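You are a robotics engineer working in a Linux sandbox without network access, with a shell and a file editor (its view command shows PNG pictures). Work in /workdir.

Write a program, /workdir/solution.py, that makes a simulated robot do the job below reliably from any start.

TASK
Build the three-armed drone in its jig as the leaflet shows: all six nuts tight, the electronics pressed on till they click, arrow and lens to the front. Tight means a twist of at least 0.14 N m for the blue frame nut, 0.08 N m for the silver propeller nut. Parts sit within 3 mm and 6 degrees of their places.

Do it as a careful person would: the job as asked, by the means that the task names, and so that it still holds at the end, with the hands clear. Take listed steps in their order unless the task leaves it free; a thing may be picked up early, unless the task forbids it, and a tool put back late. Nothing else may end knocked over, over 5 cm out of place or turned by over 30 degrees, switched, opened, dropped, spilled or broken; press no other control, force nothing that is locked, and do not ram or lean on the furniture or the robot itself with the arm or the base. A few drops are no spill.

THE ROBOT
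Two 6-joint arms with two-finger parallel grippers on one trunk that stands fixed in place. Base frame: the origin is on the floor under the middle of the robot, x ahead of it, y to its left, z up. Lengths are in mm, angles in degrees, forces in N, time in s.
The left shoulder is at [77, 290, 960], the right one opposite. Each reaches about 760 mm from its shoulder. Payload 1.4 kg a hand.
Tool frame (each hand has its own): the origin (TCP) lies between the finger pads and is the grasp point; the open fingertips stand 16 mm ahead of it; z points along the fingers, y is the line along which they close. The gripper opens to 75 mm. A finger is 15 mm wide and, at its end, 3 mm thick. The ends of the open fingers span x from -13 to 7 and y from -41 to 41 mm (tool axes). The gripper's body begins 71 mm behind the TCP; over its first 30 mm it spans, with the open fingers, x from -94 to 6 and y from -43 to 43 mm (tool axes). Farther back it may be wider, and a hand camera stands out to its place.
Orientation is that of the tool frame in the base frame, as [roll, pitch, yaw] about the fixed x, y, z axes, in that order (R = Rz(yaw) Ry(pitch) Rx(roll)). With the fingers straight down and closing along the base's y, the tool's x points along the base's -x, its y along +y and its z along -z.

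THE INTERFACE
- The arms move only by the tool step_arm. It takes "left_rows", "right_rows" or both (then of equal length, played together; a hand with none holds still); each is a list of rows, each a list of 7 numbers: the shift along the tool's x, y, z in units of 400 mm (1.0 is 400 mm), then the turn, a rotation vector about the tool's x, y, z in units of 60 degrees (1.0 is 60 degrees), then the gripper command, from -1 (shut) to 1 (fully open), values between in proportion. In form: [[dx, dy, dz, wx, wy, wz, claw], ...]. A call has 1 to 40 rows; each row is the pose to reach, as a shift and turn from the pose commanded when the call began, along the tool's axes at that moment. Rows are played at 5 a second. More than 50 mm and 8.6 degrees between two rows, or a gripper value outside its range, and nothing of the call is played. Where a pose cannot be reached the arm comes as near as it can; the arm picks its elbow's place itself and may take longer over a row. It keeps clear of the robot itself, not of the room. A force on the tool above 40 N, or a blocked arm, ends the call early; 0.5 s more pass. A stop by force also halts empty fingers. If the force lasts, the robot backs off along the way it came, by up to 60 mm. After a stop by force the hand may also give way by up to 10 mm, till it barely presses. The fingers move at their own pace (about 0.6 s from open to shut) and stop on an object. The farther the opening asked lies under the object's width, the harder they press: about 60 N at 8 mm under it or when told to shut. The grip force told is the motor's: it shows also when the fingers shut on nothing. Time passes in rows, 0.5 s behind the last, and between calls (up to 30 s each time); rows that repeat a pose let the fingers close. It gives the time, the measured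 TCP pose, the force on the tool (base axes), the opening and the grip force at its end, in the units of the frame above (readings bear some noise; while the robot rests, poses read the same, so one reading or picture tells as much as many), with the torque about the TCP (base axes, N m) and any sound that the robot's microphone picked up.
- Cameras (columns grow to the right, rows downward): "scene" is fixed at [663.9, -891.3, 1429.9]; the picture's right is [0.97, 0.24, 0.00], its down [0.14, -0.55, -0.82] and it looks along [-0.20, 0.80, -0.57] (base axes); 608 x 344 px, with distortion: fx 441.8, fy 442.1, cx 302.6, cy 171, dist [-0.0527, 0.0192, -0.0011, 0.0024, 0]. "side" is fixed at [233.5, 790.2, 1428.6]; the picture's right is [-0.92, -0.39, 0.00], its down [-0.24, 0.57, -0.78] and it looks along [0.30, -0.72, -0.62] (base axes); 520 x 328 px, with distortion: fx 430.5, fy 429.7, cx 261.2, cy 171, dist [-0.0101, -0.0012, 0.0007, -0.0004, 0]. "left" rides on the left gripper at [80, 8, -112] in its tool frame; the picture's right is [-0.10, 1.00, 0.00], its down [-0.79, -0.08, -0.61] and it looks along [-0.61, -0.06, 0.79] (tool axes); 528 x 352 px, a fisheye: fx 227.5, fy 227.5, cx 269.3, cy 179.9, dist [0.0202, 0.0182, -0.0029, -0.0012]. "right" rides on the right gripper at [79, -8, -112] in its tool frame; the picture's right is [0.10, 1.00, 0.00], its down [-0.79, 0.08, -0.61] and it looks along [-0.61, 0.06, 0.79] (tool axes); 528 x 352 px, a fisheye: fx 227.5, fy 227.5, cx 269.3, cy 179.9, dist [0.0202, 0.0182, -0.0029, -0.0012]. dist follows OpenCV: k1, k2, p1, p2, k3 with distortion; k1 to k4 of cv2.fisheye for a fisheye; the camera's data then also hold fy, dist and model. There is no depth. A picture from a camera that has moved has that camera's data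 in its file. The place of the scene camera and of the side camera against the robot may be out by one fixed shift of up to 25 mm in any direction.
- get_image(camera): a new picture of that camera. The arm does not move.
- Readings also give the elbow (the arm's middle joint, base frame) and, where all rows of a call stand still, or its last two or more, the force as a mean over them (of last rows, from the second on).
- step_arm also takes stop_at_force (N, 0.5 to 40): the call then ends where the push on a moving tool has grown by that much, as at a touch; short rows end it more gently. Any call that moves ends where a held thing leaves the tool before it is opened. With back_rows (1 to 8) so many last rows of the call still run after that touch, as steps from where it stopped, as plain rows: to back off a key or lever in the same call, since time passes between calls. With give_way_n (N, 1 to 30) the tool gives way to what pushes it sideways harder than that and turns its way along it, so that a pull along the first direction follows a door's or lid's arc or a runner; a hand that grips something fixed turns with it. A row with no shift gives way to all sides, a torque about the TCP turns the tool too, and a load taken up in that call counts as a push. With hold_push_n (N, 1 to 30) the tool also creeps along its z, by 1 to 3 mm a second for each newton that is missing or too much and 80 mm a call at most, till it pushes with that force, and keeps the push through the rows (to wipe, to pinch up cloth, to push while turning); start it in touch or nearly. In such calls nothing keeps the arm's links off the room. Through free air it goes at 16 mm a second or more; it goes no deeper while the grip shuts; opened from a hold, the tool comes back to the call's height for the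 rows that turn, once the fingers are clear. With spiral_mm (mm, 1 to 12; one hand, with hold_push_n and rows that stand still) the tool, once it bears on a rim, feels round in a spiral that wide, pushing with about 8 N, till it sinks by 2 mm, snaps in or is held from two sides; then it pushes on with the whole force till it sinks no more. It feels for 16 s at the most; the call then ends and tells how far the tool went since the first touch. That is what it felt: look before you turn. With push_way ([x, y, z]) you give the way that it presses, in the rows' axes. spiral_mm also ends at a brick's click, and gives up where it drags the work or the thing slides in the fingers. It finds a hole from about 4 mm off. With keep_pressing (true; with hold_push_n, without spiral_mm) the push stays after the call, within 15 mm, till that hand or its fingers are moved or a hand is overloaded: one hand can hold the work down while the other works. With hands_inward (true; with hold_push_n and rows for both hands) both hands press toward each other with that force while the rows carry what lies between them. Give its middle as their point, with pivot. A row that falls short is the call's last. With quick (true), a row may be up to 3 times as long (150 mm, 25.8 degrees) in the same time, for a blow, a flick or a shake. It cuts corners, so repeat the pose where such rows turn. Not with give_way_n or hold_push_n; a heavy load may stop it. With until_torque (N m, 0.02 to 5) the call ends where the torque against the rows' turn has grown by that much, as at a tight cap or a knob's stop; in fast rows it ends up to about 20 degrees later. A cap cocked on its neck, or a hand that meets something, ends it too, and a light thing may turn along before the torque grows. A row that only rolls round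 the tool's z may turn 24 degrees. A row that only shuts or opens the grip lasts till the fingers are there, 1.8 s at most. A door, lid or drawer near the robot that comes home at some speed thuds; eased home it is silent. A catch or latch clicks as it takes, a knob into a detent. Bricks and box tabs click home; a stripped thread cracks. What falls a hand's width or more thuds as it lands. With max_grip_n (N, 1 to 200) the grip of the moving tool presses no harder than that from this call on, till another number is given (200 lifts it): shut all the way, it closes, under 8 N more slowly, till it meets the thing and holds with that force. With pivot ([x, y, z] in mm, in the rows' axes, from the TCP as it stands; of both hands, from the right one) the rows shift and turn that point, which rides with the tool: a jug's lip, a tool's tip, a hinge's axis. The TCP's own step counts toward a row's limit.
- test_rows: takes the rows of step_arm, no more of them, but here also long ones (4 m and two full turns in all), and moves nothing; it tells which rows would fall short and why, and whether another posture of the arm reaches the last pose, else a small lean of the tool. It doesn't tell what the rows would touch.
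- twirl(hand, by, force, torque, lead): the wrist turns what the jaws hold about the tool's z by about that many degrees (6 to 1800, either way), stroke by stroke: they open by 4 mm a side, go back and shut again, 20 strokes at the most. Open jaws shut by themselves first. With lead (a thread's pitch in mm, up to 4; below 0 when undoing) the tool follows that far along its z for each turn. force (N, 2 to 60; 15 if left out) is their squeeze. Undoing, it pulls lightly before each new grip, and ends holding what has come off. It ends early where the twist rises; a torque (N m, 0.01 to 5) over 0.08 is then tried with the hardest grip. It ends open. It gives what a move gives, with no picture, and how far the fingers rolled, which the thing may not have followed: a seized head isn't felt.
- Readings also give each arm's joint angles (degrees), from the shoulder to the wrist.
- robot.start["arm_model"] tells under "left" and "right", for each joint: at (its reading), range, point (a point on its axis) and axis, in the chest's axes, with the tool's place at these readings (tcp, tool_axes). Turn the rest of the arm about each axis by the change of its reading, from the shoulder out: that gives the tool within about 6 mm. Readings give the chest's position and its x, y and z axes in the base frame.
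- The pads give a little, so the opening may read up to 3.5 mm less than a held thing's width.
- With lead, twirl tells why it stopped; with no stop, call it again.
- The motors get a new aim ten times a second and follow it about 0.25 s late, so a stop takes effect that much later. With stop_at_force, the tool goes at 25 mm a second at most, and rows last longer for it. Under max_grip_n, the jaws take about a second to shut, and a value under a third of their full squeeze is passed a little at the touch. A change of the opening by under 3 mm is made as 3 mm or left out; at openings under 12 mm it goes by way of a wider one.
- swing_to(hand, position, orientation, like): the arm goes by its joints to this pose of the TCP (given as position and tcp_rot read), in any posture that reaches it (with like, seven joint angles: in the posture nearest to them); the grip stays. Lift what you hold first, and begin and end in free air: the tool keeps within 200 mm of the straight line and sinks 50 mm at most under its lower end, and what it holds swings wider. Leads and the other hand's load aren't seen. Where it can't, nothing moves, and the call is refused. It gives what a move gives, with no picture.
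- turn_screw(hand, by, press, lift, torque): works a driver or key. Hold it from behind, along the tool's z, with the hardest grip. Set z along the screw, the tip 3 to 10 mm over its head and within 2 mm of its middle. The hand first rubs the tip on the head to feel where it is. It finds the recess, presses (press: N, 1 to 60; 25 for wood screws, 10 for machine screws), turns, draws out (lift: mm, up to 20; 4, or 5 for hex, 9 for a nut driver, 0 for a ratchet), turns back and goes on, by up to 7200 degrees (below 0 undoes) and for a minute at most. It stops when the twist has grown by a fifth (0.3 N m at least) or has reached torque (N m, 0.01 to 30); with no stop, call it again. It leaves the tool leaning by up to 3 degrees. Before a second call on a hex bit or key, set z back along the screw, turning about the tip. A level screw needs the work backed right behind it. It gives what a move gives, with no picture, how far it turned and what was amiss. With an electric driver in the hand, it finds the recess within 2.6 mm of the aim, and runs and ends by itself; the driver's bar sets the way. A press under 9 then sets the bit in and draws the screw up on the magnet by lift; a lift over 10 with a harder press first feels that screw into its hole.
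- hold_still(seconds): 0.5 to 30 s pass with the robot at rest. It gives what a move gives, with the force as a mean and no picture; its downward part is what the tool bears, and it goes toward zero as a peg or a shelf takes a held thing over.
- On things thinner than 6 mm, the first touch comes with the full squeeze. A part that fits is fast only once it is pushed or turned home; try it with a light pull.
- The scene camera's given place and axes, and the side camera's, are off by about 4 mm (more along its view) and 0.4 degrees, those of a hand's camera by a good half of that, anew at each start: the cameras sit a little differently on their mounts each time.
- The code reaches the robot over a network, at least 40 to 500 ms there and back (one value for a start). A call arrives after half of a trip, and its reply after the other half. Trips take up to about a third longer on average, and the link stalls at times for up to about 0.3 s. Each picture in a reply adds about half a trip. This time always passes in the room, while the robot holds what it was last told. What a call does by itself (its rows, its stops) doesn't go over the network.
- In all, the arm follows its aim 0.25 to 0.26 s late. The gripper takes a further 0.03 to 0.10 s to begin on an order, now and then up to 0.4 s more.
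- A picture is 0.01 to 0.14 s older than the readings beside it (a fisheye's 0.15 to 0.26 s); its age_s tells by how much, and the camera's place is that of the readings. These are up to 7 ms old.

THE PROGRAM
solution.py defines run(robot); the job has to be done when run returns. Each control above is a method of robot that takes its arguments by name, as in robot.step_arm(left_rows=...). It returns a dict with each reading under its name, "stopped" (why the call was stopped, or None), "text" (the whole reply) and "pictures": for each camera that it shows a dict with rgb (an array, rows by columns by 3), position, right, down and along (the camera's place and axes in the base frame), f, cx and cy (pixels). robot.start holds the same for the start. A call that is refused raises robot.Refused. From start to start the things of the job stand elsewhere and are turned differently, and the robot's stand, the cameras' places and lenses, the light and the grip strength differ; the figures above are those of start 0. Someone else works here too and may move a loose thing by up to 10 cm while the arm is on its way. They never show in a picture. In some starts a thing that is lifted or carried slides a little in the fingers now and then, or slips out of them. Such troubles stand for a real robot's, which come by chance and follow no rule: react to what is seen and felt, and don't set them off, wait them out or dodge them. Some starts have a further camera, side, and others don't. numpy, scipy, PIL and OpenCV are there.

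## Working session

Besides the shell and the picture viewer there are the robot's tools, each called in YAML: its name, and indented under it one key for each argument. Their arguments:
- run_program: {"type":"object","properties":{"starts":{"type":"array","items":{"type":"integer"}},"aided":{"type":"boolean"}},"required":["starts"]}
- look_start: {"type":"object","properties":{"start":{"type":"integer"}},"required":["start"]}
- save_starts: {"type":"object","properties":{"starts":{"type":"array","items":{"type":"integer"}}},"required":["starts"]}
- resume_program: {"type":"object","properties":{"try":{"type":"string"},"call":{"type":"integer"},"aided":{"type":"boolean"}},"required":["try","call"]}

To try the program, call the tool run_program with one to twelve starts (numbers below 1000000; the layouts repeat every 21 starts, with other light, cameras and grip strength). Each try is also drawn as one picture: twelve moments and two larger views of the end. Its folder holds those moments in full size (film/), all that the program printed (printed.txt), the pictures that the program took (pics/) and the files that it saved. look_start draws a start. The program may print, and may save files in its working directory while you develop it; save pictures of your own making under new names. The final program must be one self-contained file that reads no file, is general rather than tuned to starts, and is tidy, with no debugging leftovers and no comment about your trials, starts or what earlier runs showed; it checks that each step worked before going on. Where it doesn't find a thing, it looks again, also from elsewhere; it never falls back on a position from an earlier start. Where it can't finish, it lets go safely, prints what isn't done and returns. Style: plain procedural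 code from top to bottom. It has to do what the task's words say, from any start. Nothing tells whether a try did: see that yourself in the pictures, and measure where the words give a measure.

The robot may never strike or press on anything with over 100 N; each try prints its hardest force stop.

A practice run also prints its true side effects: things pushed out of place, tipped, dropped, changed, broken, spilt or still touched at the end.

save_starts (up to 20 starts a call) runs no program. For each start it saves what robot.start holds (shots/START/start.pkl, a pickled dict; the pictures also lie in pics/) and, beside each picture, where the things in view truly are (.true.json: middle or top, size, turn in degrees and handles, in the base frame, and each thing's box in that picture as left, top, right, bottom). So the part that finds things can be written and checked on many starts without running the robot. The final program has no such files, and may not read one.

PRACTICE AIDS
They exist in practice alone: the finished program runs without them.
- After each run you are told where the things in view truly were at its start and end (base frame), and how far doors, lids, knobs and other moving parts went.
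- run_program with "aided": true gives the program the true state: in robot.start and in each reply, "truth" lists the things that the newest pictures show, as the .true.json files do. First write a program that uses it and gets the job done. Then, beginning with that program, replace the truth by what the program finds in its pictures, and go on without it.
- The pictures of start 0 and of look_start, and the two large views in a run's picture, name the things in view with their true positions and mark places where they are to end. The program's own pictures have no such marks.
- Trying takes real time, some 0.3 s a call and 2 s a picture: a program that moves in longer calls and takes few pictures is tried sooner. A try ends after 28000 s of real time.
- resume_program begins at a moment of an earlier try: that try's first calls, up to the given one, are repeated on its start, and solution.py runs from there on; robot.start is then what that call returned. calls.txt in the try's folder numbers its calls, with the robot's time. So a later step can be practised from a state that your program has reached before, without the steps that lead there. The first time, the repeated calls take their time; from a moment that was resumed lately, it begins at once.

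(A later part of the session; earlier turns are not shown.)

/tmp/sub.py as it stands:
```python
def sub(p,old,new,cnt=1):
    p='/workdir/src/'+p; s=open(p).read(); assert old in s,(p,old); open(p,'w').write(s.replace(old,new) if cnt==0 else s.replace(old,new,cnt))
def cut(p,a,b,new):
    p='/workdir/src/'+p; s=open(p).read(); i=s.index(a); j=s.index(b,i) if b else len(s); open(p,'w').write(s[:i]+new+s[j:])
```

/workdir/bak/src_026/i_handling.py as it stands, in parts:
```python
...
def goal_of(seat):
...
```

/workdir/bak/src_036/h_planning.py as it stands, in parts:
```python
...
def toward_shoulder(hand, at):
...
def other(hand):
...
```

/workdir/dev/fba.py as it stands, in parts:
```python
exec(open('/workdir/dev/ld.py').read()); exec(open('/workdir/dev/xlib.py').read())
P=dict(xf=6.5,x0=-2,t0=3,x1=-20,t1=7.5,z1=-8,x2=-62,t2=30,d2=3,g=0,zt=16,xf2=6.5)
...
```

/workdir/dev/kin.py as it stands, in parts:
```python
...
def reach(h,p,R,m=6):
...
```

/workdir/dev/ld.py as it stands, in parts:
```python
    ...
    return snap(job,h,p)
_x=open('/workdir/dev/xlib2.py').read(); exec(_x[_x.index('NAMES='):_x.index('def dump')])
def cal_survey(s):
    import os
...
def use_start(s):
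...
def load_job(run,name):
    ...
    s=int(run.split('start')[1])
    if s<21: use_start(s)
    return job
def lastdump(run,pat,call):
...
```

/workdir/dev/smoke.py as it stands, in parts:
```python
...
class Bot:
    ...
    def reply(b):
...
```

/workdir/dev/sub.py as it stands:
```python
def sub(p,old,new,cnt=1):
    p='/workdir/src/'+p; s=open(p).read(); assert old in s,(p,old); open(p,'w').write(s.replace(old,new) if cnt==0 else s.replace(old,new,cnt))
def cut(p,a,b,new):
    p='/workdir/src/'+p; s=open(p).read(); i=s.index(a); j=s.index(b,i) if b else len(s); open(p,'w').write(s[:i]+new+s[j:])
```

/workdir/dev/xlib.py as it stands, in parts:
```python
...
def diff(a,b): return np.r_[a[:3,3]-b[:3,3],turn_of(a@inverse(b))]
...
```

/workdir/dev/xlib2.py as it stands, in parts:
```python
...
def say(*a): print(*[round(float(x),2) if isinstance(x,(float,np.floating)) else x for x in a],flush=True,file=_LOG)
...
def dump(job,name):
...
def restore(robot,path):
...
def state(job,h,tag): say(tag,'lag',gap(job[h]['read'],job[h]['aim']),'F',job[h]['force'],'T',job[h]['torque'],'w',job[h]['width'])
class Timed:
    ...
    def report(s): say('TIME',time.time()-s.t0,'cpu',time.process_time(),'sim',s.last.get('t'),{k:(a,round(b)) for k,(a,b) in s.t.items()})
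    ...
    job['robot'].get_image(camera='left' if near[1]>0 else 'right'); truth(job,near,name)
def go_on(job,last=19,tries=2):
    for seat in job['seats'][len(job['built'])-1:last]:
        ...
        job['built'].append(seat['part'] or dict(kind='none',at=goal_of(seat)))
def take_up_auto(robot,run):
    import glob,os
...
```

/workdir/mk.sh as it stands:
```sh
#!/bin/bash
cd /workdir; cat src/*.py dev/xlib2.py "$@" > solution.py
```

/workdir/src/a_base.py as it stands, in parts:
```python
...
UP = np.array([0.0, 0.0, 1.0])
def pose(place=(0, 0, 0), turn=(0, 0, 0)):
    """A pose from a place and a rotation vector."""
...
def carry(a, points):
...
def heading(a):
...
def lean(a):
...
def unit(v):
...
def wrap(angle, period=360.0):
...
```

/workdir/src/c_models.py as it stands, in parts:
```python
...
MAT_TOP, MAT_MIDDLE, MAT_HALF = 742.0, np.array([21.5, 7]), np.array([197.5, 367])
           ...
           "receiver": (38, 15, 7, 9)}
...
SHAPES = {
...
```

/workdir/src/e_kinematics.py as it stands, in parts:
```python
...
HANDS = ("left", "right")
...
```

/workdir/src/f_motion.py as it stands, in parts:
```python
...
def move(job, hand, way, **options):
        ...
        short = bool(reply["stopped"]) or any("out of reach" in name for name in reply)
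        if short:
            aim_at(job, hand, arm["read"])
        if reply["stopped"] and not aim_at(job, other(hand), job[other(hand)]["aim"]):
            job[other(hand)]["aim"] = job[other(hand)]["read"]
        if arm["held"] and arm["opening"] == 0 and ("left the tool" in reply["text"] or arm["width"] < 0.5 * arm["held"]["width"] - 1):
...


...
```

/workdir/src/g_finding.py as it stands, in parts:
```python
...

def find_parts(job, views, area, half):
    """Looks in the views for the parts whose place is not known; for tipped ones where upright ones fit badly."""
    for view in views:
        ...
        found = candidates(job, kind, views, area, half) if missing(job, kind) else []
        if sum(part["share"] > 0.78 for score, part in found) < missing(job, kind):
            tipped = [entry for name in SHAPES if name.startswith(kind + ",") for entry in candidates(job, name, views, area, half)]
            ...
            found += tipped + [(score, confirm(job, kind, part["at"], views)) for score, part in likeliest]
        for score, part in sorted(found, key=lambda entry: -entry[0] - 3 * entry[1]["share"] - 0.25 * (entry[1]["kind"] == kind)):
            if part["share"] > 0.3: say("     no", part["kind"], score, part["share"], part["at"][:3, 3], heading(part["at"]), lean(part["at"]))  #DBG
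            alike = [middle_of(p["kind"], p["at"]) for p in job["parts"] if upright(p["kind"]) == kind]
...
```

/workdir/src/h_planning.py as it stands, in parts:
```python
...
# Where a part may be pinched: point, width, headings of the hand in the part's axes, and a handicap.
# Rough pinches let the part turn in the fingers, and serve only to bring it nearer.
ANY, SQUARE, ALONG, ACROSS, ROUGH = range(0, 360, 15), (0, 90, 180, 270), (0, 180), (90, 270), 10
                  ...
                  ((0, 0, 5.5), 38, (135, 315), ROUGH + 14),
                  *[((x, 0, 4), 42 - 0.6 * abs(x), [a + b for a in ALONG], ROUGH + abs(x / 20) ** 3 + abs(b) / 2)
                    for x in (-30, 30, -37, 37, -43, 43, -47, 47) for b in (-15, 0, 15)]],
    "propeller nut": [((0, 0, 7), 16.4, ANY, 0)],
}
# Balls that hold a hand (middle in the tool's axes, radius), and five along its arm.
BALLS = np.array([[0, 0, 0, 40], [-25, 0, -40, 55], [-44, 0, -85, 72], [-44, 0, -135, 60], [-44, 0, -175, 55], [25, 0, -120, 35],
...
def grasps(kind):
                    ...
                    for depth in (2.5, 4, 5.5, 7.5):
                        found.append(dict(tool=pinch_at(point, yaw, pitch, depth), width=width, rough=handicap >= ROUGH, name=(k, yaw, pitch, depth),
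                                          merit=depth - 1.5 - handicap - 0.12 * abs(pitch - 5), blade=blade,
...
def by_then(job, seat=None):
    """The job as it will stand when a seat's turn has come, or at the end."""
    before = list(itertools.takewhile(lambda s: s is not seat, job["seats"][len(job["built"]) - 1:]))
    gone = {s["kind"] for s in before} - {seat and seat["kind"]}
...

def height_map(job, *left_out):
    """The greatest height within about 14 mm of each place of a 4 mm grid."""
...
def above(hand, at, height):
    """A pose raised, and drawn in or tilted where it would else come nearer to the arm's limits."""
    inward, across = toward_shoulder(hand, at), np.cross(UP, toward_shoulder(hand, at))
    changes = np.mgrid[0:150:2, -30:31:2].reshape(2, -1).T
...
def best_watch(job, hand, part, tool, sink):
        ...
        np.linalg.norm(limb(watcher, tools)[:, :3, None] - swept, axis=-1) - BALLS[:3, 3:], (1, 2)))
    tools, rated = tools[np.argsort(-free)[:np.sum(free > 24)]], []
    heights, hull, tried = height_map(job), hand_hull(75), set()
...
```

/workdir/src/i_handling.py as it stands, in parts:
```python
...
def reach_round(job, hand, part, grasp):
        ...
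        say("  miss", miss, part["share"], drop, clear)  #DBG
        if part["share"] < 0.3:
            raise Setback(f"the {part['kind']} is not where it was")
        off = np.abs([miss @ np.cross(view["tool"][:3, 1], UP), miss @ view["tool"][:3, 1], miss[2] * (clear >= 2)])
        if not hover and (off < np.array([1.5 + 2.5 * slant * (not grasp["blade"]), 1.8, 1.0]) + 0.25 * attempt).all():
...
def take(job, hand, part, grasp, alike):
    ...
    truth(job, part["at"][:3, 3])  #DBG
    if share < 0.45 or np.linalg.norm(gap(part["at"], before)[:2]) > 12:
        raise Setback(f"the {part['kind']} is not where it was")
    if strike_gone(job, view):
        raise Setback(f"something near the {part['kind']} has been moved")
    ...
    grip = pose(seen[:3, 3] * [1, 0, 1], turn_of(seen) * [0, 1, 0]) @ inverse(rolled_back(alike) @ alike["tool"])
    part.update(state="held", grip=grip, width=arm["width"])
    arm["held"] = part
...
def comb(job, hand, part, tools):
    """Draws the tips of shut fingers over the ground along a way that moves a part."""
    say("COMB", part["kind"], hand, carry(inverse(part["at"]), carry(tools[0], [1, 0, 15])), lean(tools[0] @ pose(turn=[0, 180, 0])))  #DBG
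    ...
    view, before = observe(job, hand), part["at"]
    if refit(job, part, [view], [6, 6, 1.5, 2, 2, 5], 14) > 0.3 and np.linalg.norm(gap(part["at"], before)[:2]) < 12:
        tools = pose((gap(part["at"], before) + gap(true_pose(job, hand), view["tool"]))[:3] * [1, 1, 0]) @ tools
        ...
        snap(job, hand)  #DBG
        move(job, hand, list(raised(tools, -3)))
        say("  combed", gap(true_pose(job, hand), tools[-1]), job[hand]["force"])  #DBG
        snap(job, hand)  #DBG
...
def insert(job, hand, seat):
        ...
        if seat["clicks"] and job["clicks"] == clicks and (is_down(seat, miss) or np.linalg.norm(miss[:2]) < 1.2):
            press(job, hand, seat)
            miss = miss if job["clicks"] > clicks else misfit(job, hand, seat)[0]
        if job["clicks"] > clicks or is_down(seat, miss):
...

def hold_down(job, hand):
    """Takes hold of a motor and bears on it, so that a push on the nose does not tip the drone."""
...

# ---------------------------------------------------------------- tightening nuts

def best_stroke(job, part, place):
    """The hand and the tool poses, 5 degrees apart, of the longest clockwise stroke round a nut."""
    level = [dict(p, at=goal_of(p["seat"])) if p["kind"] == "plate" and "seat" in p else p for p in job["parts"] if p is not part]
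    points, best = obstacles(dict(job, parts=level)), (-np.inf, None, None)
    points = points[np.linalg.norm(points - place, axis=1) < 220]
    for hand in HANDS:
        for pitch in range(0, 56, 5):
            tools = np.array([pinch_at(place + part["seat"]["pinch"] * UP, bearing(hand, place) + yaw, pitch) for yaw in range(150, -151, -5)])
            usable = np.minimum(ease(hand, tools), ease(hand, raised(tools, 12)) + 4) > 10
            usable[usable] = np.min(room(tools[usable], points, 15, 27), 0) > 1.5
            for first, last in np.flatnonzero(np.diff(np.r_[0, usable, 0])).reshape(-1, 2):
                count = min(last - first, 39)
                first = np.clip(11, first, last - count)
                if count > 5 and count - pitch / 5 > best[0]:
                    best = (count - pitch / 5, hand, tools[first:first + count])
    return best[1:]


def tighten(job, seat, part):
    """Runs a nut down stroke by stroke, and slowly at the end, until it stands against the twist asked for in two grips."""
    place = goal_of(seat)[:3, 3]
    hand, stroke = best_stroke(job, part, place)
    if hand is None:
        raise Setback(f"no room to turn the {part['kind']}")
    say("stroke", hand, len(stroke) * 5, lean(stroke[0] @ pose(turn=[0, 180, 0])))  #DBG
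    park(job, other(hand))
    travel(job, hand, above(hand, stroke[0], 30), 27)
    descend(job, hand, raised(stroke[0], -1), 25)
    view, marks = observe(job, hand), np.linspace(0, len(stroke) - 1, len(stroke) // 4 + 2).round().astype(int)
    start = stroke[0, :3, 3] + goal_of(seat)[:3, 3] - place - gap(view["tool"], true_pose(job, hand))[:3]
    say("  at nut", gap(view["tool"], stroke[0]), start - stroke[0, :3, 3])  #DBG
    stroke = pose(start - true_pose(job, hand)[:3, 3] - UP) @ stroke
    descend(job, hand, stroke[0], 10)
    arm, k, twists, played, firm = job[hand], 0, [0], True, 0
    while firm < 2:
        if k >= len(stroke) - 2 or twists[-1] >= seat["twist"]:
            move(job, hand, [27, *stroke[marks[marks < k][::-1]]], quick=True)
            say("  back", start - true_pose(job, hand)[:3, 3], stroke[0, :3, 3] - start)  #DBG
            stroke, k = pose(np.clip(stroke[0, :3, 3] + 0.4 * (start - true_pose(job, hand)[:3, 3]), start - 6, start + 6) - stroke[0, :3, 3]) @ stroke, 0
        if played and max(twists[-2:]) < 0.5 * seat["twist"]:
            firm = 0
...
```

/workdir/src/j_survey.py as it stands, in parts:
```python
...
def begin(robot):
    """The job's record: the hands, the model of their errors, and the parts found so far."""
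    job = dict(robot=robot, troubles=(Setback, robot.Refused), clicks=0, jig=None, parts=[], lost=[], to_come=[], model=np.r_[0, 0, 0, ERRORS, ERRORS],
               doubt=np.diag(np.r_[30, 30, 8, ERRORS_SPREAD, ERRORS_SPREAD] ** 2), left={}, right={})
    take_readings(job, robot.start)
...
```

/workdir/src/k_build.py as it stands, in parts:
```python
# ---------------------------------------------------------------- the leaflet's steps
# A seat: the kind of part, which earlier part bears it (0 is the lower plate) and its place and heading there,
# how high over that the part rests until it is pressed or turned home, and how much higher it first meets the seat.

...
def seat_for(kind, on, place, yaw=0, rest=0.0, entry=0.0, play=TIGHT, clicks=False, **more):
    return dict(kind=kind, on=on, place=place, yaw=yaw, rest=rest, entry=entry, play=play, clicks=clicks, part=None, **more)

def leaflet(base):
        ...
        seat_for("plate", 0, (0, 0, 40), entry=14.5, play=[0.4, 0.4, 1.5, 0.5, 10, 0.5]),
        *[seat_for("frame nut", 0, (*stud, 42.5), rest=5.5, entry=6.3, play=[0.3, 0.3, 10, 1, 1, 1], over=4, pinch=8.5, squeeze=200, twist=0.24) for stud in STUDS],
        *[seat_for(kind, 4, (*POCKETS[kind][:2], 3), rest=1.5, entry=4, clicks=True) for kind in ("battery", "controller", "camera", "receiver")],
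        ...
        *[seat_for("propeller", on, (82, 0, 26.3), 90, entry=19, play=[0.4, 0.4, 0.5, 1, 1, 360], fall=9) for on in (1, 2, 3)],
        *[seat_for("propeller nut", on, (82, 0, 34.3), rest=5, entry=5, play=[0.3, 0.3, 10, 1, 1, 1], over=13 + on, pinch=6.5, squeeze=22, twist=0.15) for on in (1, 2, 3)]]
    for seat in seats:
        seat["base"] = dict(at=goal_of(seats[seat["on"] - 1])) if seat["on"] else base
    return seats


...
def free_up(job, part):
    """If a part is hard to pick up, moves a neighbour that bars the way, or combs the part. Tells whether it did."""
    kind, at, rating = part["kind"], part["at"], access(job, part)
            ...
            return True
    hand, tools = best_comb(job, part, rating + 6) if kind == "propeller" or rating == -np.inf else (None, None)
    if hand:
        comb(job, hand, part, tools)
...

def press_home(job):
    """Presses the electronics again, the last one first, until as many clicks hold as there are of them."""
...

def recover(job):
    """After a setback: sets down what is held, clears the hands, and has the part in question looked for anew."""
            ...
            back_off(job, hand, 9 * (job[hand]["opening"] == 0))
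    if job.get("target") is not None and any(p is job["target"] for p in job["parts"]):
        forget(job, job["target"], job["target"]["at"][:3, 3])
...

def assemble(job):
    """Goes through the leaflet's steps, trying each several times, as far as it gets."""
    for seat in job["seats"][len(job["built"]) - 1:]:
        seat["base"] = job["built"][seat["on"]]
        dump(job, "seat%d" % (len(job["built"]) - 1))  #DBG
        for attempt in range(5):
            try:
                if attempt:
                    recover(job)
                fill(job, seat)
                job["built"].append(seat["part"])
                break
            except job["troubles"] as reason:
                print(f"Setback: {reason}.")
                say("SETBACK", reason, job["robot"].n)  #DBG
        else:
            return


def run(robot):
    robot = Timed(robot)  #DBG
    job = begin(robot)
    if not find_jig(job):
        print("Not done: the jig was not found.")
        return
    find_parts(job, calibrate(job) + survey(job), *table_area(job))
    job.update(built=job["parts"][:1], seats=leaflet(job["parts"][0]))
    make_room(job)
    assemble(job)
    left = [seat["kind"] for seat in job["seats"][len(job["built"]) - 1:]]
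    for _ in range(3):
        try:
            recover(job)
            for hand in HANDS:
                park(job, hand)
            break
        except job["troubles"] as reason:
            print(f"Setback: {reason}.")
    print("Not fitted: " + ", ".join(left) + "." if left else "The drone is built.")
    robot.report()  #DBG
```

```bash
cd /workdir; cat > /tmp/e1.py <<'EOF'
exec(open('/workdir/dev/sub.py').read())
# ---- tightening
cut('i_handling.py','def best_stroke(',None,'''def best_stroke(job, part, place):
    """The hand and the tool poses, 5 degrees apart, of the longest clockwise stroke round a nut, well clear of farther things."""
    level = [dict(p, at=goal_of(p["seat"])) if p["kind"] == "plate" and "seat" in p else p for p in job["parts"] if p is not part]
    points, best = obstacles(dict(job, parts=level)), (-np.inf, None, None)
    points = points[np.linalg.norm(points - place, axis=1) < 220]
    farther = points[np.linalg.norm(points - place, axis=1) > 40]
    for hand, pitch in itertools.product(HANDS, range(0, 56, 5)):
        tools = np.array([pinch_at(place + part["seat"]["pinch"] * UP, bearing(hand, place) + yaw, pitch) for yaw in range(150, -151, -5)])
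        tools, clear = tools @ pose([1.5, 0, 0]), np.zeros(len(tools))
        usable = np.minimum(ease(hand, tools), ease(hand, raised(tools, 12)) + 4) > 10
        usable[usable] = np.min(room(tools[usable], points, 15, 27), 0) > 1.5
        clear[usable] = room(tools[usable], farther, 15, 27)[0]
        for least in (1.5, 3.5, 5.5):
            for first, last in np.flatnonzero(np.diff(np.r_[0, clear > least, 0])).reshape(-1, 2):
                count = min(last - first, 39)
                first, worth = np.clip(11, first, last - count), count - pitch / 5 + 4 * least
                if count > 5 and worth > best[0]:
                    best = (worth, hand, tools[first:first + count])
    return best[1:]


def paced(hand, tools):
    """Poses along a way (its first left out) between which no joint turns faster than the hand can follow."""
    q = joints_for(hand, tools)[0]
    effort = np.r_[0, np.cumsum((np.abs(np.diff(q, axis=0)) / [5, 5, 6, 7, 8, 20]).max(1))]
    return [tool_for(hand, [np.interp(share, effort, joint) for joint in q.T]) for share in np.linspace(0, effort[-1], int(effort[-1]) + 2)[1:]]


def round_nut(job, seat, part):
    """Brings open fingers round a nut. Gives the hand, its stroke, and a shift that makes up for the arm's lag."""
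    place = goal_of(seat)[:3, 3]
    hand, stroke = best_stroke(job, part, place)
    if hand is None:
        raise Setback(f"no room to turn the {part['kind']}")
    say("stroke", hand, len(stroke) * 5, lean(stroke[0] @ pose(turn=[0, 180, 0])))  #DBG
    park(job, other(hand))
    travel(job, hand, above(hand, stroke[0], 30), 27)
    descend(job, hand, raised(stroke[0], -1), 25)
    view = observe(job, hand)
    trim = np.r_[gap(stroke[0], true_pose(job, hand))[:2], max(2 - lean(stroke[0] @ pose(turn=[0, 180, 0])) / 6, -2)]
    say("  at nut", gap(view["tool"], stroke[0]), trim)  #DBG
    stroke = pose(goal_of(seat)[:3, 3] - place - gap(view["tool"], true_pose(job, hand))[:3]) @ stroke
    descend(job, hand, pose(trim) @ stroke[0], 10)
    return hand, stroke, trim


def tighten(job, seat, part):
    """Runs a nut down in a light grip, and slowly in a firm one at the end, until it twice stands against the twist asked for."""
    hand, stroke, trim = round_nut(job, seat, part)
    arm, k, twist, firm, slow = job[hand], min(len(stroke) - 1, 10), np.inf, 0, 4 * (seat["turned"] > 0)
    move(job, hand, paced(hand, pose(trim) @ stroke[:k + 1]), quick=True)
    twists = []  #DBG
    for _ in range(130):
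        if k >= len(stroke) - 2 or twist >= seat["twist"]:
            move(job, hand, [27, *paced(hand, pose(trim) @ stroke[k::-1])], quick=True)
            say("  back", gap(stroke[0], true_pose(job, hand))[:3], trim)  #DBG
            trim, k = np.clip(trim + 0.4 * gap(stroke[0], true_pose(job, hand))[:3], -3, [3, 3, 4]), 0
        way = pose(trim) @ stroke[k:]
        if slow:
            played = move(job, hand, [0, *paced(hand, way[:2]), *paced(hand, way[1:3])], max_grip_n=seat["squeeze"][1])
        else:
            played = move(job, hand, [0] + paced(hand, way), quick=True, max_grip_n=seat["squeeze"][0], until_torque=0.09)
        steps = max(np.argmin([np.linalg.norm(gap(at, wish(job, hand))[3:]) for at in way]), 1)
        seat["turned"], k, twist = seat["turned"] + 5 * steps * (arm["width"] > 10), k + steps, arm["torque"][2]
        firm = (firm + (twist >= seat["twist"])) * (slow > 0)
        slow = 2 if not played or twist >= seat["twist"] / 2 else max(slow - 1, 0)
        twists.append(twist)  #DBG
        say("  stroke", seat["turned"], k, "w", arm["width"], "T", arm["torque"], "F", arm["force"], gap(true_pose(job, hand), stroke[k]), slow)  #DBG
        if arm["width"] < 10:
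            raise Setback(f"the fingers lost the {part['kind']}")
        if firm == 2 or seat["turned"] > 14 * 360:
            break
    if firm < 2:
        raise Setback(f"the {part['kind']} does not get tight")
    say("TIGHT", seat["turned"], "free %.2f" % np.median(twists[:-4] or [0]), np.array(twists[-5:]))  #DBG
    back_off(job, hand)
    return hand
''')
sub('k_build.py','over=4, pinch=8.5, squeeze=200, twist=0.24','over=4, pinch=9.5, squeeze=(28, 200), twist=0.24')
sub('k_build.py','squeeze=22, twist=0.15','squeeze=(22, 40), twist=0.17')

# ---- pocket grasps
sub('h_planning.py','''                        found.append(dict(tool=pinch_at(point, yaw, pitch, depth), width=width, rough=handicap >= ROUGH, name=(k, yaw, pitch, depth),''',
'''                        rough = handicap >= ROUGH or kind in POCKETS and point[2] - depth < 6.5
                        found.append(dict(tool=pinch_at(point, yaw, pitch, depth), width=width, rough=rough, name=(k, yaw, pitch, depth),''')
sub('h_planning.py','# Rough pinches let the part turn in the fingers, and serve only to bring it nearer.','# Rough pinches let the part turn in the fingers, or reach down to its pocket\'s rim, and serve only to bring it nearer.')
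# ---- take
sub('i_handling.py','''    part.update(state="held", grip=grip, width=arm["width"])''','''    part.update(state="held", grip=grip, width=arm["width"], at=tool_on(part["at"], grasp) @ grip)''')

# ---- holding down and pressing
cut('i_handling.py','def hold_down(','# ---------------------------------------------------------------- tightening nuts','''def on_nose(seat):
    return seat["place"][0] < -55


def best_hold(job, hand, beside):
    """The pose in which a hand best holds a motor, clear of the other hand at a pose, and that motor's place; or None."""
    points, motors = obstacles(job), [carry(seat["part"]["at"], [82, 0, 18]) for seat in job["seats"] if seat["kind"] == "arm"]
    tools = np.array([pinch_at(motor, bearing(hand, motor) + yaw, pitch)
                      for motor in motors for yaw in range(-105, 106, 15) for pitch in (*range(-10, 51, 10), 54, 58)])
    free = np.minimum(apart(hand, tools, beside[None]), apart(hand, raised(tools, 40), beside[None]))
    rating = reach_rating(hand, tools, 15, 8) + np.where(free > 20, np.minimum(free, 50) / 5, -np.inf) + 5 * -tools[:, 2, 2]
    for k in np.argsort(-rating)[:np.isfinite(rating).sum()]:
        if room(np.array([above(hand, tools[k], height) for height in (0, 15, 30)]), points, 27, 40)[0].min() > 1.5:
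            say("  hold", hand, k * len(motors) // len(tools), free[k], rating[k])  #DBG
            return tools[k], motors[k * len(motors) // len(tools)]
    return None


def hold_down(job, hand):
    """Takes hold of a motor and bears on it, so that a push on the nose does not tip the drone. Tells whether it does."""
    tool, motor = best_hold(job, hand, true_pose(job, other(hand))) or (None, None)
    if tool is None or not route(job, hand, above(hand, tool, 40), 40):
        return False
    travel(job, hand, above(hand, tool, 40), 40)
    descend(job, hand, raised(tool, -2), 30)
    move(job, hand, [0, 0], max_grip_n=200)
    if not 18 < job[hand]["width"] < 28:
        back_off(job, hand, 25)
        return False
    at = true_pose(job, hand)
    move(job, hand, [pushed(hand, at, motor, -force * UP) for force in (*range(2, 13, 2), 12)])
    state(job, hand, "  holding")  #DBG
    return True


def press(job, hand, seat, most):
    """Pushes straight down on a seat, harder and harder up to a force, until there is a click."""
    point, held = goal_of(seat)[:3, 3], on_nose(seat) and hold_down(job, other(hand))
    at, force, played, clicks = true_pose(job, hand), 2, True, job["clicks"]
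    while played and force < (most if held or not on_nose(seat) else 5) and job["clicks"] == clicks:
        played = move(job, hand, [pushed(hand, at, point, -(force + more) * UP) for more in (1, 2, 3, 3)])
        force += 3
        say("  press", force, gap(true_pose(job, hand), at), job[hand]["force"])  #DBG
    move(job, hand, [pushed(hand, at, point, -less * UP) for less in (*range(force * played, 2, -3), 2, 2)])
    say("  unloaded", gap(true_pose(job, hand), at), job[hand]["force"])  #DBG
    if held:
        back_off(job, other(hand))


def press_on_top(job, seat):
    """Presses a part that rests on its seat with the tips of shut fingers; on the nose, so that the other hand can hold."""
    part, ways = seat["part"], []
    top, points = carry(part["at"], [0, 0, SHAPES[part["kind"]]["a"][:, 2].max()]), obstacles(job, part)
    for hand in HANDS:
        tools = np.array([tool_at(top, bearing(hand, top) + yaw, pitch) @ pose([-1 - 6 * np.tanh(pitch / 8), 0, -15])
                          for yaw in (0, -30, 30, -60, 60) for pitch in range(0, 51, 10)])
        rating = reach_rating(hand, tools, 30, 8) + np.minimum(room(tools, points, 0, 0)[0], 5) + 10 * -tools[:, 2, 2]
        ways += [(rating[k], hand, tools[k]) for k in np.argsort(-rating)[:min(np.isfinite(rating).sum(), 8)]]
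    ways.sort(key=lambda entry: -entry[0])
    hand, tool = next(((hand, tool) for _, hand, tool in ways if not on_nose(seat) or best_hold(job, other(hand), tool)), (None, None))
    if hand is None:
        raise Setback(f"no way to press the {part['kind']}")
    say("TOP PRESS", hand)  #DBG
    park(job, other(hand))
    travel(job, hand, above(hand, tool, 30), 0)
    descend(job, hand, raised(tool, 8), 20, 1)
    miss = gap(tool, observe(job, hand)["tool"])[:3] * [1, 1, 0]
    descend(job, hand, pose(miss - 5 * UP) @ tool, 28, 1)
    press(job, hand, seat, 30)
    slide_to(job, hand, above(hand, true_pose(job, hand), 35), 5)


''')
sub('i_handling.py','''            press(job, hand, seat)
            miss = miss if job["clicks"] > clicks else misfit(job, hand, seat)[0]''','''            press(job, hand, seat, 23)
            miss = miss if job["clicks"] > clicks else misfit(job, hand, seat)[0]''')

# ---- board
sub('h_planning.py','''    """A pose raised, and drawn in or tilted where it would else come nearer to the arm's limits."""
''','''    """A pose raised, out from under the shoulders' board, and drawn in or tilted where it would else near the arm's limits."""
    tips = carry(at, [[x, y, 16] for x in (-5, 7) for y in (-28, 28)])
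    if (np.abs(tips).min(0) < BOARD + [4, 0, 0]).all():
        at = pose([(BOARD[0] + 4 - tips[:, 0].min()) * min(height / 30, 1), 0, 0]) @ at
''')
sub('h_planning.py','np.sum(free > 24)','np.sum(free > 28)')
EOF
python /tmp/e1.py; grep -n "meet the other arm" -B6 -A3 runs/046_start19/log.txt | cut -c1-220 | head -40
```

```text
1053-HEARD 858 1771.9 ['stops so far: 2']
1054-    held [ 0.04 -0.22 -0.    0.2   0.08  0.25] 0.81
1055-DUMP held13 859 t 1771.9
1056-HEARD 860 1776.9 ['stops so far: 2']
1057-HEARD 861 1782.3 ['stops so far: 2']
1058-  watch [569.01  13.92 922.45] [ 0.06  0.58  2.85 -0.03 -0.24 -0.22]
1059:HEARD 862 1783.2 ['left hand out of reach, approached as far as the arm can: row 1 (row 1: the arm would meet the other arm; short by 7.0 mm and 1.0 degrees)', 'stops so far: 2']
1060-REFUSED left it found no way there; nothing moved
1061-    sight [0.69 0.69] [1367.  967.] [-0.59 -0.98  0.25 -0.07  0.11 -0.22] [ 1.1  -0.48  0.57 -0.39 -0.3  -0.15]
1062-    slid [-1.88 -0.13  3.09  0.19 -0.98  0.03] 0.83
1063-    depth 0.81 126.0 -0.43
1064-    held [-1.73 -0.1   2.68  0.32 -0.77 -0.04] 0.83
1065-    drone [ 0.35  0.29 -0.01 -0.06  0.16  0.11]
1066-  misfit 864 [  0.98  -0.57 -40.37  -0.27   0.1    0.  ] F [ 1.5 -0.9  0.1] lag [0. 0. 0.] at [  1.9  126.92  97.05]
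1067:HEARD 865 1785.7 ['left hand out of reach, approached as far as the arm can: row 1 (row 1: the arm would meet the other arm; short by 7.0 mm and 1.0 degrees)', 'stops so far: 2']
1068-REFUSED left it found no way there; nothing moved
1069-    sight [0.7  0.68] [1367.  959.] [-0.41 -0.83  0.25  0.01  0.12 -0.16] [ 0.75 -0.46  0.54 -0.42 -0.19 -0.07]
1070-    depth 0.8 126.0 -0.17
1071-    held [ 0.07 -0.01 -0.11  0.12  0.01 -0.1 ] 0.83
1072-    drone [ 0.33  0.21 -0.01 -0.04  0.14  0.09]
1073-  misfit 867 [  1.    -0.48 -40.6   -0.21   0.14   0.  ] F [ 0.4  0.3 -0.2] lag [0. 0. 0.] at [  1.83 126.75  97.28]
1074:HEARD 868 1788.2 ['left hand out of reach, approached as far as the arm can: row 1 (row 1: the arm would meet the other arm; short by 10.0 mm and 1.0 degrees)', 'stops so far: 2']
1075-REFUSED left it found no way there; nothing moved
1076-    sight [0.69 0.71] [1364.  964.] [-0.4  -0.93  0.37  0.04  0.14 -0.07] [ 0.4  -0.2   0.41 -0.39 -0.19 -0.19]
1077-    depth 0.78 124.0 0.34
1078-    held [-0.16  0.01  0.33  0.04 -0.1  -0.09] 0.82
1079-    drone [ 0.31  0.12 -0.01 -0.04  0.14  0.12]
1080-  misfit 870 [  0.77  -0.66 -40.53  -0.28   0.3    0.  ] F [ 0.7 -0.3  0.3] lag [0. 0. 0.] at [  1.95 126.82  97.28]
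1081:HEARD 871 1790.7 ['left hand out of reach, approached as far as the arm can: row 1 (row 1: the arm would meet the other arm; short by 10.0 mm and 1.0 degrees)', 'stops so far: 2']
1082-REFUSED left it found no way there; nothing moved
1083-    sight [0.69 0.71] [1367.  950.] [-0.37 -0.72  0.39  0.02  0.1  -0.04] [ 0.34 -0.09  0.4  -0.32 -0.11 -0.1 ]
1084-    depth 0.74 126.0 -0.07
1085-    held [ 0.    0.   -0.04  0.1  -0.09 -0.11] 0.83
1086-    drone [ 0.3   0.06 -0.01 -0.    0.12  0.09]
1087-  misfit 873 [  0.78  -0.73 -40.57  -0.16   0.45   0.  ] F [ 1.5 -0.8 -1.2] lag [0. 0. 0.] at [  1.86 126.8   97.4 ]
1088:HEARD 874 1793.1 ['left hand out of reach, approached as far as the arm can: row 1 (row 1: the arm would meet the other arm; short by 10.0 mm and 1.0 degrees)', 'stops so far: 2']
1089-REFUSED left it found no way there; nothing moved
1090-    sight [0.69 0.7 ] [1366.  958.] [-0.19 -0.73  0.16  0.02  0.13 -0.12] [ 0.17 -0.24  0.26 -0.23 -0.1  -0.14]
1091-    depth 0.75 125.0 -0.11
1092-    held [ 0.09 -0.02 -0.07  0.2   0.12 -0.13] 0.83
```

```bash
cd /workdir; cat > /tmp/e2.py <<'EOF'
exec(open('/workdir/dev/sub.py').read())
sub('f_motion.py','''        if short:
            return False
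    return True
''','''        if "meet the other arm" in reply["text"] and arm["opening"] < job[other(hand)]["opening"] == 75:
            at = wish(job, other(hand))
            slide_to(job, other(hand), pose(25 * unit(gap(at, arm["read"])[:3] * [1, 1, 0]) + 15 * UP) @ at, 10)
        if short:
            return False
    return True
''')

# ---- parts that were not what they seemed
sub('j_survey.py','parts=[], lost=[], to_come=[], model=np.r_[0, 0, 0, ERRORS, ERRORS],\n               doubt','parts=[], lost=[], in_vain=[], to_come=[],\n               drags=0, target=None, model=np.r_[0, 0, 0, ERRORS, ERRORS], doubt')
sub('g_finding.py','''def find_parts(job, views, area, half):
    """Looks in the views for the parts whose place is not known; for tipped ones where upright ones fit badly."""''','''def misled(job, part):
    """How often a hand has come to such a part at this place and not found it."""
    return sum(p["kind"] == part["kind"] and np.linalg.norm(gap(p["at"], part["at"])[:3]) < 10 for p in job["in_vain"])


def find_parts(job, views, area, half):
    """Looks in the views for the parts whose place is not known; for tipped ones where upright ones fit badly."""''')
sub('g_finding.py','''if sum(part["share"] > 0.78 for score, part in found)''','''if sum(part["share"] > 0.78 and not misled(job, part) for score, part in found)''')
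sub('g_finding.py','''        for score, part in sorted(found, key=lambda entry: -entry[0] - 3 * entry[1]["share"] - 0.25 * (entry[1]["kind"] == kind)):
''','''        merits = [score + 3 * part["share"] + 0.25 * (part["kind"] == kind) - 0.5 * misled(job, part) for score, part in found]
        for score, part in (found[k] for k in np.argsort(merits)[::-1]):
''')
sub('i_handling.py','''        if part["share"] < 0.3:
            raise Setback''','''        if part["share"] < 0.3:
            job["in_vain"].append(part)
            raise Setback''')
sub('i_handling.py','''np.linalg.norm(gap(part["at"], before)[:2]) > 12:
        raise Setback''','''np.linalg.norm(gap(part["at"], before)[:2]) > 12:
        job["in_vain"].append(part)
        raise Setback''')

# ---- dragging far propellers
sub('h_planning.py','''ROUGH + abs(x / 20) ** 3 + abs(b) / 2)
                    for x in (-30, 30, -37, 37, -43, 43, -47, 47) for b in (-15, 0, 15)]],''','''ROUGH + 20 + abs(x / 20) ** 3 + abs(b) / 2)
                    for x in (-30, 30, -37, 37) for b in (-15, 0, 15)]],''')
sub('h_planning.py','''def height_map(''','''def best_drag(job, part):
    """The hand and the tool poses that best draw a far propeller nearer, with the lowest corner of shut fingers in its bore."""
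    points, middle, best = obstacles(job, part), part["at"][:3, 3], (0, None, None)
    hand, (beyond, aside) = HANDS[bool(middle[1] < 0)], DRAGS[job["drags"] % len(DRAGS)]
    inward = toward_shoulder(hand, part["at"])
    spots = [*middle[:2], MAT_TOP + 7] + aside * np.cross(UP, inward) + np.arange(-beyond, 36, 4)[:, None] * inward
    for roll, pitch, yaw in itertools.product((60, -60, 70, -70, 80, -80), range(50, 68), (0, 12, -12)):
        tip = tool_at([0, 0, 0], bearing(hand, middle) + yaw, pitch) @ pose(turn=roll * UP)
        low = min(carry(tip, [[7, -2.5, 15], [7, 2.5, 15]]), key=lambda corner: corner[2])
        tools = np.array([pose(spot - low) @ tip for spot in spots])
        rating = min(ease(hand, tools).min() - 3, 8) * (100 - pitch - abs(yaw) / 4)
        if rating > best[0] and room(raised(tools[::3], 2), points + 2 * UP, 0, 0)[0].min() > 0:
            best = (rating, hand, tools)
    return best[1:]


def height_map(''')
sub('h_planning.py','''# Balls that hold a hand''','''# Where to set a fingertip on a propeller's hub, try by try: how far beyond the bore's middle, and how far aside.
DRAGS = [(1, 0), (3, 2), (3, -2), (6, 0)]
# Balls that hold a hand''')
sub('i_handling.py','''        move(job, hand, list(raised(tools, -3)))
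''','''        move(job, hand, [pushed(hand, tool, carry(tool, [1, 0, 15]), -0.7 * UP) for tool in (tools[0], *tools)])
''')
sub('i_handling.py','''"""Draws the tips of shut fingers over the ground along a way that moves a part."""''','''"""Draws the tips of shut fingers, bearing down lightly, along a way that moves a part."""''')
sub('i_handling.py','''refit(job, part, [view], [6, 6, 1.5, 2, 2, 5], 14) > 0.3 and''','''refit(job, part, [view], [6, 6, 0.5, 2, 2, 5], 14) > 0.3 and''')
sub('k_build.py','''    """If a part is hard to pick up, moves a neighbour that bars the way, or combs the part. Tells whether it did."""''','''    """If a part is hard to pick up, moves a neighbour that bars the way, or combs or drags the part. Tells whether it did."""''')
sub('k_build.py','''    hand, tools = best_comb(job, part, rating + 6) if kind == "propeller" or rating == -np.inf else (None, None)
    if hand:''','''    hand, tools = best_comb(job, part, max(rating + 6, -42)) if kind == "propeller" else (None, None)
    if kind == "propeller" and not hand and rating < -42 and reach_to(at[:3, 3]) > 650 and job["drags"] < 8:
        hand, tools = best_drag(job, part)
        job["drags"] += 1
    if not hand and (kind == "propeller" or rating == -np.inf):
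        hand, tools = best_comb(job, part, rating + 6)
    if hand:''')

# ---- the build loop
sub('h_planning.py','''job["seats"][len(job["built"]) - 1:]))''','''[s for s in job["seats"] if not s["part"]]))''')
sub('k_build.py','''clicks=clicks, part=None, **more)''','''clicks=clicks, **more)''')
sub('k_build.py','''    for seat in seats:
        seat["base"] = dict(at=goal_of(seats[seat["on"] - 1])) if seat["on"] else base
    return seats
''','''    for seat in seats:
        seat.update(base=dict(at=goal_of(seats[seat["on"] - 1])) if seat["on"] else base, part=None, done=False, tries=0)
    return [dict(base["seat"], kind=base["kind"], part=base, done=True, clicks=False)] + seats
''')
sub('k_build.py','# A seat: the kind of part, which earlier part bears it (0 is the lower plate) and its place and heading there,\n# how high over that the part rests until it is pressed or turned home, and how much higher it first meets the seat.',
'# A seat: the kind of part, which earlier seat\'s part bears it (0 is the lower plate) and its place and heading there,\n# how high over that the part rests until it is pressed or turned home, and how much higher it first meets the seat.\n# For a nut also the seat of the part under it, how high it is pinched, the light and the firm squeeze, and the twist to reach.')
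cut('k_build.py','def press_home(','def recover(','''def still_on(job, seat, rest):
    """Looks whether a seat's part is still on it; if not, it has to be fetched again."""
    part, hand = seat["part"], nearer_hand(goal_of(seat)[:3, 3])
    if not is_seated(job, hand, seat, part, rest):
        forget(job, part, part["at"][:3, 3])
        seat.update(part=None, done=False)
    return seat["part"] is not None


def press_home(job):
    """Presses the electronics again, the last one first, until as many clicks hold as there are of them."""
    seats = [seat for seat in job["seats"] if seat["clicks"] and seat["part"]]
    for seat in seats[-1:] + seats[::-1]:
        if job["clicks"] < len(seats):
            if not still_on(job, seat, seat["rest"] / 2):
                raise Setback(f"the {seat['kind']} has come off")
            press_on_top(job, seat)
    job["unheard"] += max(len(seats) - job["clicks"], 0)
    job["clicks"] = len(seats)


def put_on(job, seat):
    """Fetches a part, puts it on a seat and looks whether it stays there."""
    hand = fetch(job, seat)
    part, clicks = job[hand]["held"], job["clicks"]
    dump(job, "held%d" % index_of(job, seat))  #DBG
    insert(job, hand, seat)
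    let_go(job, hand)
    if "twist" in seat:
        part["at"] = raised(goal_of(seat), seat["rest"])
    elif not is_seated(job, hand, seat, part, seat["rest"] * (job["clicks"] <= clicks)) and job["clicks"] <= clicks:
        raise Setback(f"the {part['kind']} is not on its seat")
    part.update(state="fitted", seat=seat, play=seat["play"])
    seat.update(part=part, turned=0)
    job["target"] = None


def screw_on(job, seat):
    """Puts a nut on its screw and tightens it; after a setback, looks first how it and the part under it stand."""
    under = job["seats"][seat["over"]]
    if seat["part"] and (seat["turned"] < 360 or seat["tries"] > 2):
        still_on(job, seat, seat["rest"] * (1 if seat["turned"] < 360 else 0.5))
    if seat["tries"] > 1 and under["kind"] == "propeller":
        if seat["part"]:
            is_seated(job, nearer_hand(goal_of(seat)[:3, 3]), under, under["part"], 0)
        elif not still_on(job, under, 0):
            raise Setback("a propeller has come off")
    if not seat["part"]:
        put_on(job, seat)
    dump(job, "rest%d" % index_of(job, seat))  #DBG
    hand = tighten(job, seat, seat["part"])
    seat["part"]["at"] = goal_of(seat)
    if under["kind"] == "plate":
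        under["part"].update(at=goal_of(under), play=TIGHT)
    else:
        is_seated(job, hand, under, under["part"], 0)
    if seat["turned"] < 5 * 360 and is_seated(job, hand, seat, seat["part"], 0) is False:
        raise Setback(f"the {seat['kind']} has not run all the way down")


def fill(job, seat):
    """Puts a part on a seat, unless one is there already, and makes it fast."""
    seat["base"] = job["seats"][seat["on"]]["part"]
    if "twist" in seat:
        screw_on(job, seat)
    elif not seat["part"]:
        put_on(job, seat)
    press_home(job)
    seat["done"] = True


''')
sub('k_build.py','if job.get("target") is not None and any(p is job["target"] for p in job["parts"]):','if any(part is job["target"] for part in job["parts"]):')
sub('j_survey.py','clicks=0, jig=None','clicks=0, unheard=0, jig=None')
cut('k_build.py','def assemble(',None,'''def assemble(job):
    """Goes through the leaflet's steps, trying each several times, as far as it gets."""
    troubled = False
    while True:
        seat = next((seat for seat in job["seats"] if not seat["done"]), None)
        if seat is None or seat["tries"] == 6:
            return
        seat["tries"] += 1
        if seat["tries"] == 1: dump(job, "seat%d" % index_of(job, seat))  #DBG
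        try:
            if troubled:
                recover(job)
            fill(job, seat)
            troubled = False
        except job["troubles"] as reason:
            print(f"Setback: {reason}.")
            say("SETBACK", reason, job["robot"].n)  #DBG
            troubled = True


def run(robot):
    robot = Timed(robot)  #DBG
    job = begin(robot)
    if not find_jig(job):
        print("Not done: the jig was not found.")
        return
    find_parts(job, calibrate(job) + survey(job), *table_area(job))
    job["seats"] = leaflet(job["parts"][0])
    make_room(job)
    assemble(job)
    for _ in range(3):
        try:
            recover(job)
            for hand in HANDS:
                park(job, hand)
            break
        except job["troubles"] as reason:
            print(f"Setback: {reason}.")
    left = [seat["kind"] for seat in job["seats"] if not seat["done"]] + ["a click of the electronics"] * job["unheard"]
    print("Not done: " + ", ".join(left) + "." if left else "The drone is built.")
    robot.report()  #DBG
''')
s=open('/workdir/dev/xlib2.py').read()
a=s.index('def go_on('); b=s.index('def take_up_auto')
s=s[:a]+'''def index_of(job,seat): return [s is seat for s in job['seats']].index(True)-1
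def upgrade(job):
    """a dump of an older version"""
    if 'built' in job:
        k=len(job.pop('built'))-1
        for i,s in enumerate(job['seats']): s.update(done=i<k,tries=0)
        job['seats'].insert(0,leaflet(job['parts'][0])[0])
    for a,b in dict(in_vain=[],drags=0,unheard=0,target=None,to_come=[]).items(): job.setdefault(a,b)
    for old,new in zip(job['seats'][1:],leaflet(job['parts'][0])[1:]):
        if not old['done']: old.update({a:b for a,b in new.items() if a not in('part','yaw','done') and (a!='base' or a not in old)})
    LEARNT.update({h:job['model'][OWN[h]] for h in HANDS})
    return job
def finish(job):
    dump(job,'end'); recover(job)
    for hand in HANDS: park(job,hand)
    job['robot'].report()
def take_up(robot,path,n=None):
    robot=Timed(robot); job=restore(robot,'/workdir/runs/'+path); take_readings(job,dict(robot.start,text=''))
    return upgrade(job)
def opening_moves(robot,room_first=False):
    robot=Timed(robot); job=begin(robot); find_jig(job); find_parts(job, calibrate(job) + survey(job), *table_area(job))
    job.update(seats=leaflet(job["parts"][0]))
    if room_first: make_room(job)
    return job
def only(job,which):
    for k,seat in enumerate(job['seats'][1:]):
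        if k not in which and not seat['done']: seat.update(done=True)
    assemble(job)
'''+s[b:]
open('/workdir/dev/xlib2.py','w').write(s)
s=open('/workdir/dev/ld.py').read()
s=s.replace("def cal_survey(s):","exec(_x[_x.index('def index_of'):_x.index('def finish')])\ndef cal_survey(s):").replace("    if s<21: use_start(s)\n    return job","    if s<21: use_start(s)\n    return upgrade(job) if 'seats' in job else job")
open('/workdir/dev/ld.py','w').write(s)
EOF
python /tmp/e2.py; grep -n '"built"\|built' src/*.py | head; cat src/*.py > /tmp/all.py; python dev/lint.py 2>&1 | tail; ./mk.sh; python dev/smoke.py 039_start0 130
```

```text
src/k_build.py:293:    print("Not done: " + ", ".join(left) + "." if left else "The drone is built.")
unused: ['go_on', 'json', 'of', 'only', 'resume', 'run', 'take_up_auto', 'tipped_shape', 'tr', 'truth_parts']
smoke ok
```

```bash
cd /workdir; cat > /tmp/e3.py <<'EOF'
exec(open('/workdir/dev/sub.py').read())
sub('i_handling.py','''    """Pushes straight down on a seat, harder and harder up to a force, until there is a click."""
    point, held = goal_of(seat)[:3, 3], on_nose(seat) and hold_down(job, other(hand))
    at, force, played, clicks = true_pose(job, hand), 2, True, job["clicks"]
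    while played and force < (most if held or not on_nose(seat) else 5) and job["clicks"] == clicks:''','''    """Pushes straight down on a seat, harder and harder up to a force, until there is a click. Tells whether it could."""
    if on_nose(seat) and not hold_down(job, other(hand)):
        return False
    point, at, force, played, clicks = goal_of(seat)[:3, 3], true_pose(job, hand), 2, True, job["clicks"]
    while played and force < most and job["clicks"] == clicks:''')
sub('i_handling.py','''    if held:
        back_off(job, other(hand))
''','''    if on_nose(seat):
        back_off(job, other(hand))
    return True
''')
sub('i_handling.py','''    press(job, hand, seat, 30)
''','''    if not press(job, hand, seat, 30):
        raise Setback("the drone could not be held down")
''')
EOF
python /tmp/e3.py; cat > /tmp/t1.py <<'EOF'
exec(open('/workdir/dev/ld.py').read())
import time
for r in ('048_start38','048_start39','048_start27'):
    job=load_job(r,lastdump(r,'open',99999))
    for part in sorted(loose(job,'propeller'),key=lambda p:-reach_to(p['at'][:3,3])):
        t=time.time(); rating=access(job,part); c=best_comb(job,part,max(rating+6,-42))[0] if rating<-22 else '-'
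        h,tools=best_drag(job,part) if reach_to(part['at'][:3,3])>650 else (None,None)
        print(r,part['at'][:3,3],round(reach_to(part['at'][:3,3])),'skew',round(wrap(heading(part['at'])-bearing(nearer_hand(part['at'][:3,3]),part['at'][:3,3]),180)),'acc',round(rating,1) if rating>-999 else rating,'comb',c,'drag',h,h and (ease(h,tools).min().round(1),lean(tools[0]@pose(turn=[0,180,0])).round()),round(time.time()-t,1))
EOF
python /tmp/t1.py
cat > /tmp/t2.py <<'EOF'
exec(open('/workdir/dev/ld.py').read())
import time
for s in (3,7,10,11,12,15,16,19,27,38,39):
    r=f'046_start{s}'; out=[]
    for k in (4,5,6,16,17,18):
        try: job=load_job(r,lastdump(r,f'rest{k}_',99999))
        except ValueError: continue
        seat=job['seats'][k+1]; h,st=best_stroke(job,seat['part'],goal_of(seat)[:3,3])
        if h is None: out.append(f'{k}:None'); continue
        level = [dict(p, at=goal_of(p["seat"])) if p["kind"] == "plate" and "seat" in p else p for p in job["parts"] if p is not seat['part']]
        P=obstacles(dict(job,parts=level)); P=P[np.linalg.norm(P-goal_of(seat)[:3,3],axis=1)>40]
        out.append('%d:%s%d p%d c%.1f n%d'%(k,h[0],len(st)*5,round(lean(st[0]@pose(turn=[0,180,0]))),room(st,P,15,27)[0].min(),len(paced(h,st))))
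    print(s,' | '.join(out))
EOF
python /tmp/t2.py
```

```text
048_start38 [748.22 -11.41 741.07] 746 skew 47 acc -inf comb None drag right (np.float64(10.9), np.float64(63.0)) 0.8
048_start38 [ 734.7  -126.06  742.27] 697 skew -16 acc -25.8 comb right drag right (np.float64(14.2), np.float64(50.0)) 0.7
048_start38 [ 617.72 -251.86  742.31] 560 skew 54 acc -1.3 comb - drag None None 0.0
048_start39 [800.73 247.55 741.15] 743 skew -24 acc -inf comb None drag left (np.float64(10.1), np.float64(61.0)) 0.6
048_start39 [704.43  92.44 741.64] 677 skew 56 acc -34.1 comb left drag left (np.float64(40.0), np.float64(50.0)) 1.1
048_start39 [658.81 273.8  741.4 ] 599 skew -38 acc -1.7 comb - drag None None 0.1
048_start27 [701.08  54.12 741.96] 687 skew -35 acc -35.5 comb None drag left (np.float64(11.8), np.float64(51.0)) 1.2
048_start27 [ 708.83 -124.23  742.37] 672 skew 79 acc -inf comb right drag right (np.float64(28.4), np.float64(50.0)) 1.3
048_start27 [ 522.9  -309.99  742.44] 463 skew -86 acc 3.4 comb - drag None None 0.0
3 4:l195 p5 c15.0 n10 | 5:r195 p10 c11.5 n10 | 6:r60 p30 c5.9 n4
7 4:l195 p0 c15.0 n10 | 5:l195 p10 c11.0 n10 | 6:l55 p20 c5.9 n3 | 16:l195 p0 c15.0 n9 | 17:r195 p5 c15.0 n10 | 18:l105 p50 c10.7 n15
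10 4:r195 p10 c15.0 n10 | 5:r195 p0 c6.6 n10 | 6:r95 p20 c5.7 n5 | 16:l195 p10 c15.0 n10 | 17:r195 p0 c15.0 n9 | 18:r105 p45 c15.0 n14
11 4:l195 p10 c15.0 n10 | 5:r195 p5 c9.3 n10 | 6:r75 p20 c7.2 n4 | 16:l195 p5 c15.0 n10 | 17:r195 p0 c15.0 n10 | 18:r100 p50 c12.4 n15
12 4:l195 p5 c15.0 n10 | 5:r195 p10 c11.1 n10 | 6:l55 p25 c5.8 n5 | 16:l195 p0 c15.0 n10 | 17:r195 p0 c15.0 n10
15 4:l195 p10 c15.0 n10 | 5:r195 p5 c9.6 n10 | 6:r80 p25 c5.5 n5 | 16:l195 p0 c15.0 n11 | 17:r195 p0 c15.0 n10 | 18:r95 p50 c11.5 n13
16 4:l195 p5 c15.0 n10 | 5:r195 p10 c11.0 n10 | 6:l55 p25 c5.9 n5
19 4:l195 p5 c15.0 n10 | 5:r195 p10 c11.2 n10 | 6:l60 p30 c5.9 n6
27 4:l195 p5 c15.0 n10 | 5:r195 p10 c11.3 n10 | 6:l60 p30 c6.1 n6 | 16:l195 p0 c15.0 n10 | 17:r195 p5 c15.0 n10 | 18:l95 p50 c13.3 n13
38 4:l195 p10 c15.0 n10 | 5:l145 p25 c8.8 n12 | 6:l50 p35 c5.5 n6
39 4:l195 p0 c15.0 n9 | 5:l195 p0 c6.9 n9 | 6:l155 p0 c6.2 n8 | 16:l195 p0 c15.0 n9 | 17:l195 p0 c15.0 n10
```

```bash
cd /workdir; cat > dev/x49.py <<'EOF'

def run(robot):
    try:
        job=opening_moves(robot); dump(job,'open'); make_room(job); dump(job,'room')
        for p in loose(job,'propeller'): say('PROP',p['kind'],p['at'][:3,3],reach_to(p['at'][:3,3]),access(job,p))
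        finish(job)
    except Exception:
        say(__import__('traceback').format_exc())
EOF
./mk.sh; python dev/smoke.py 039_start0 130; ./mk.sh dev/x49.py
```

```text
smoke ok
```

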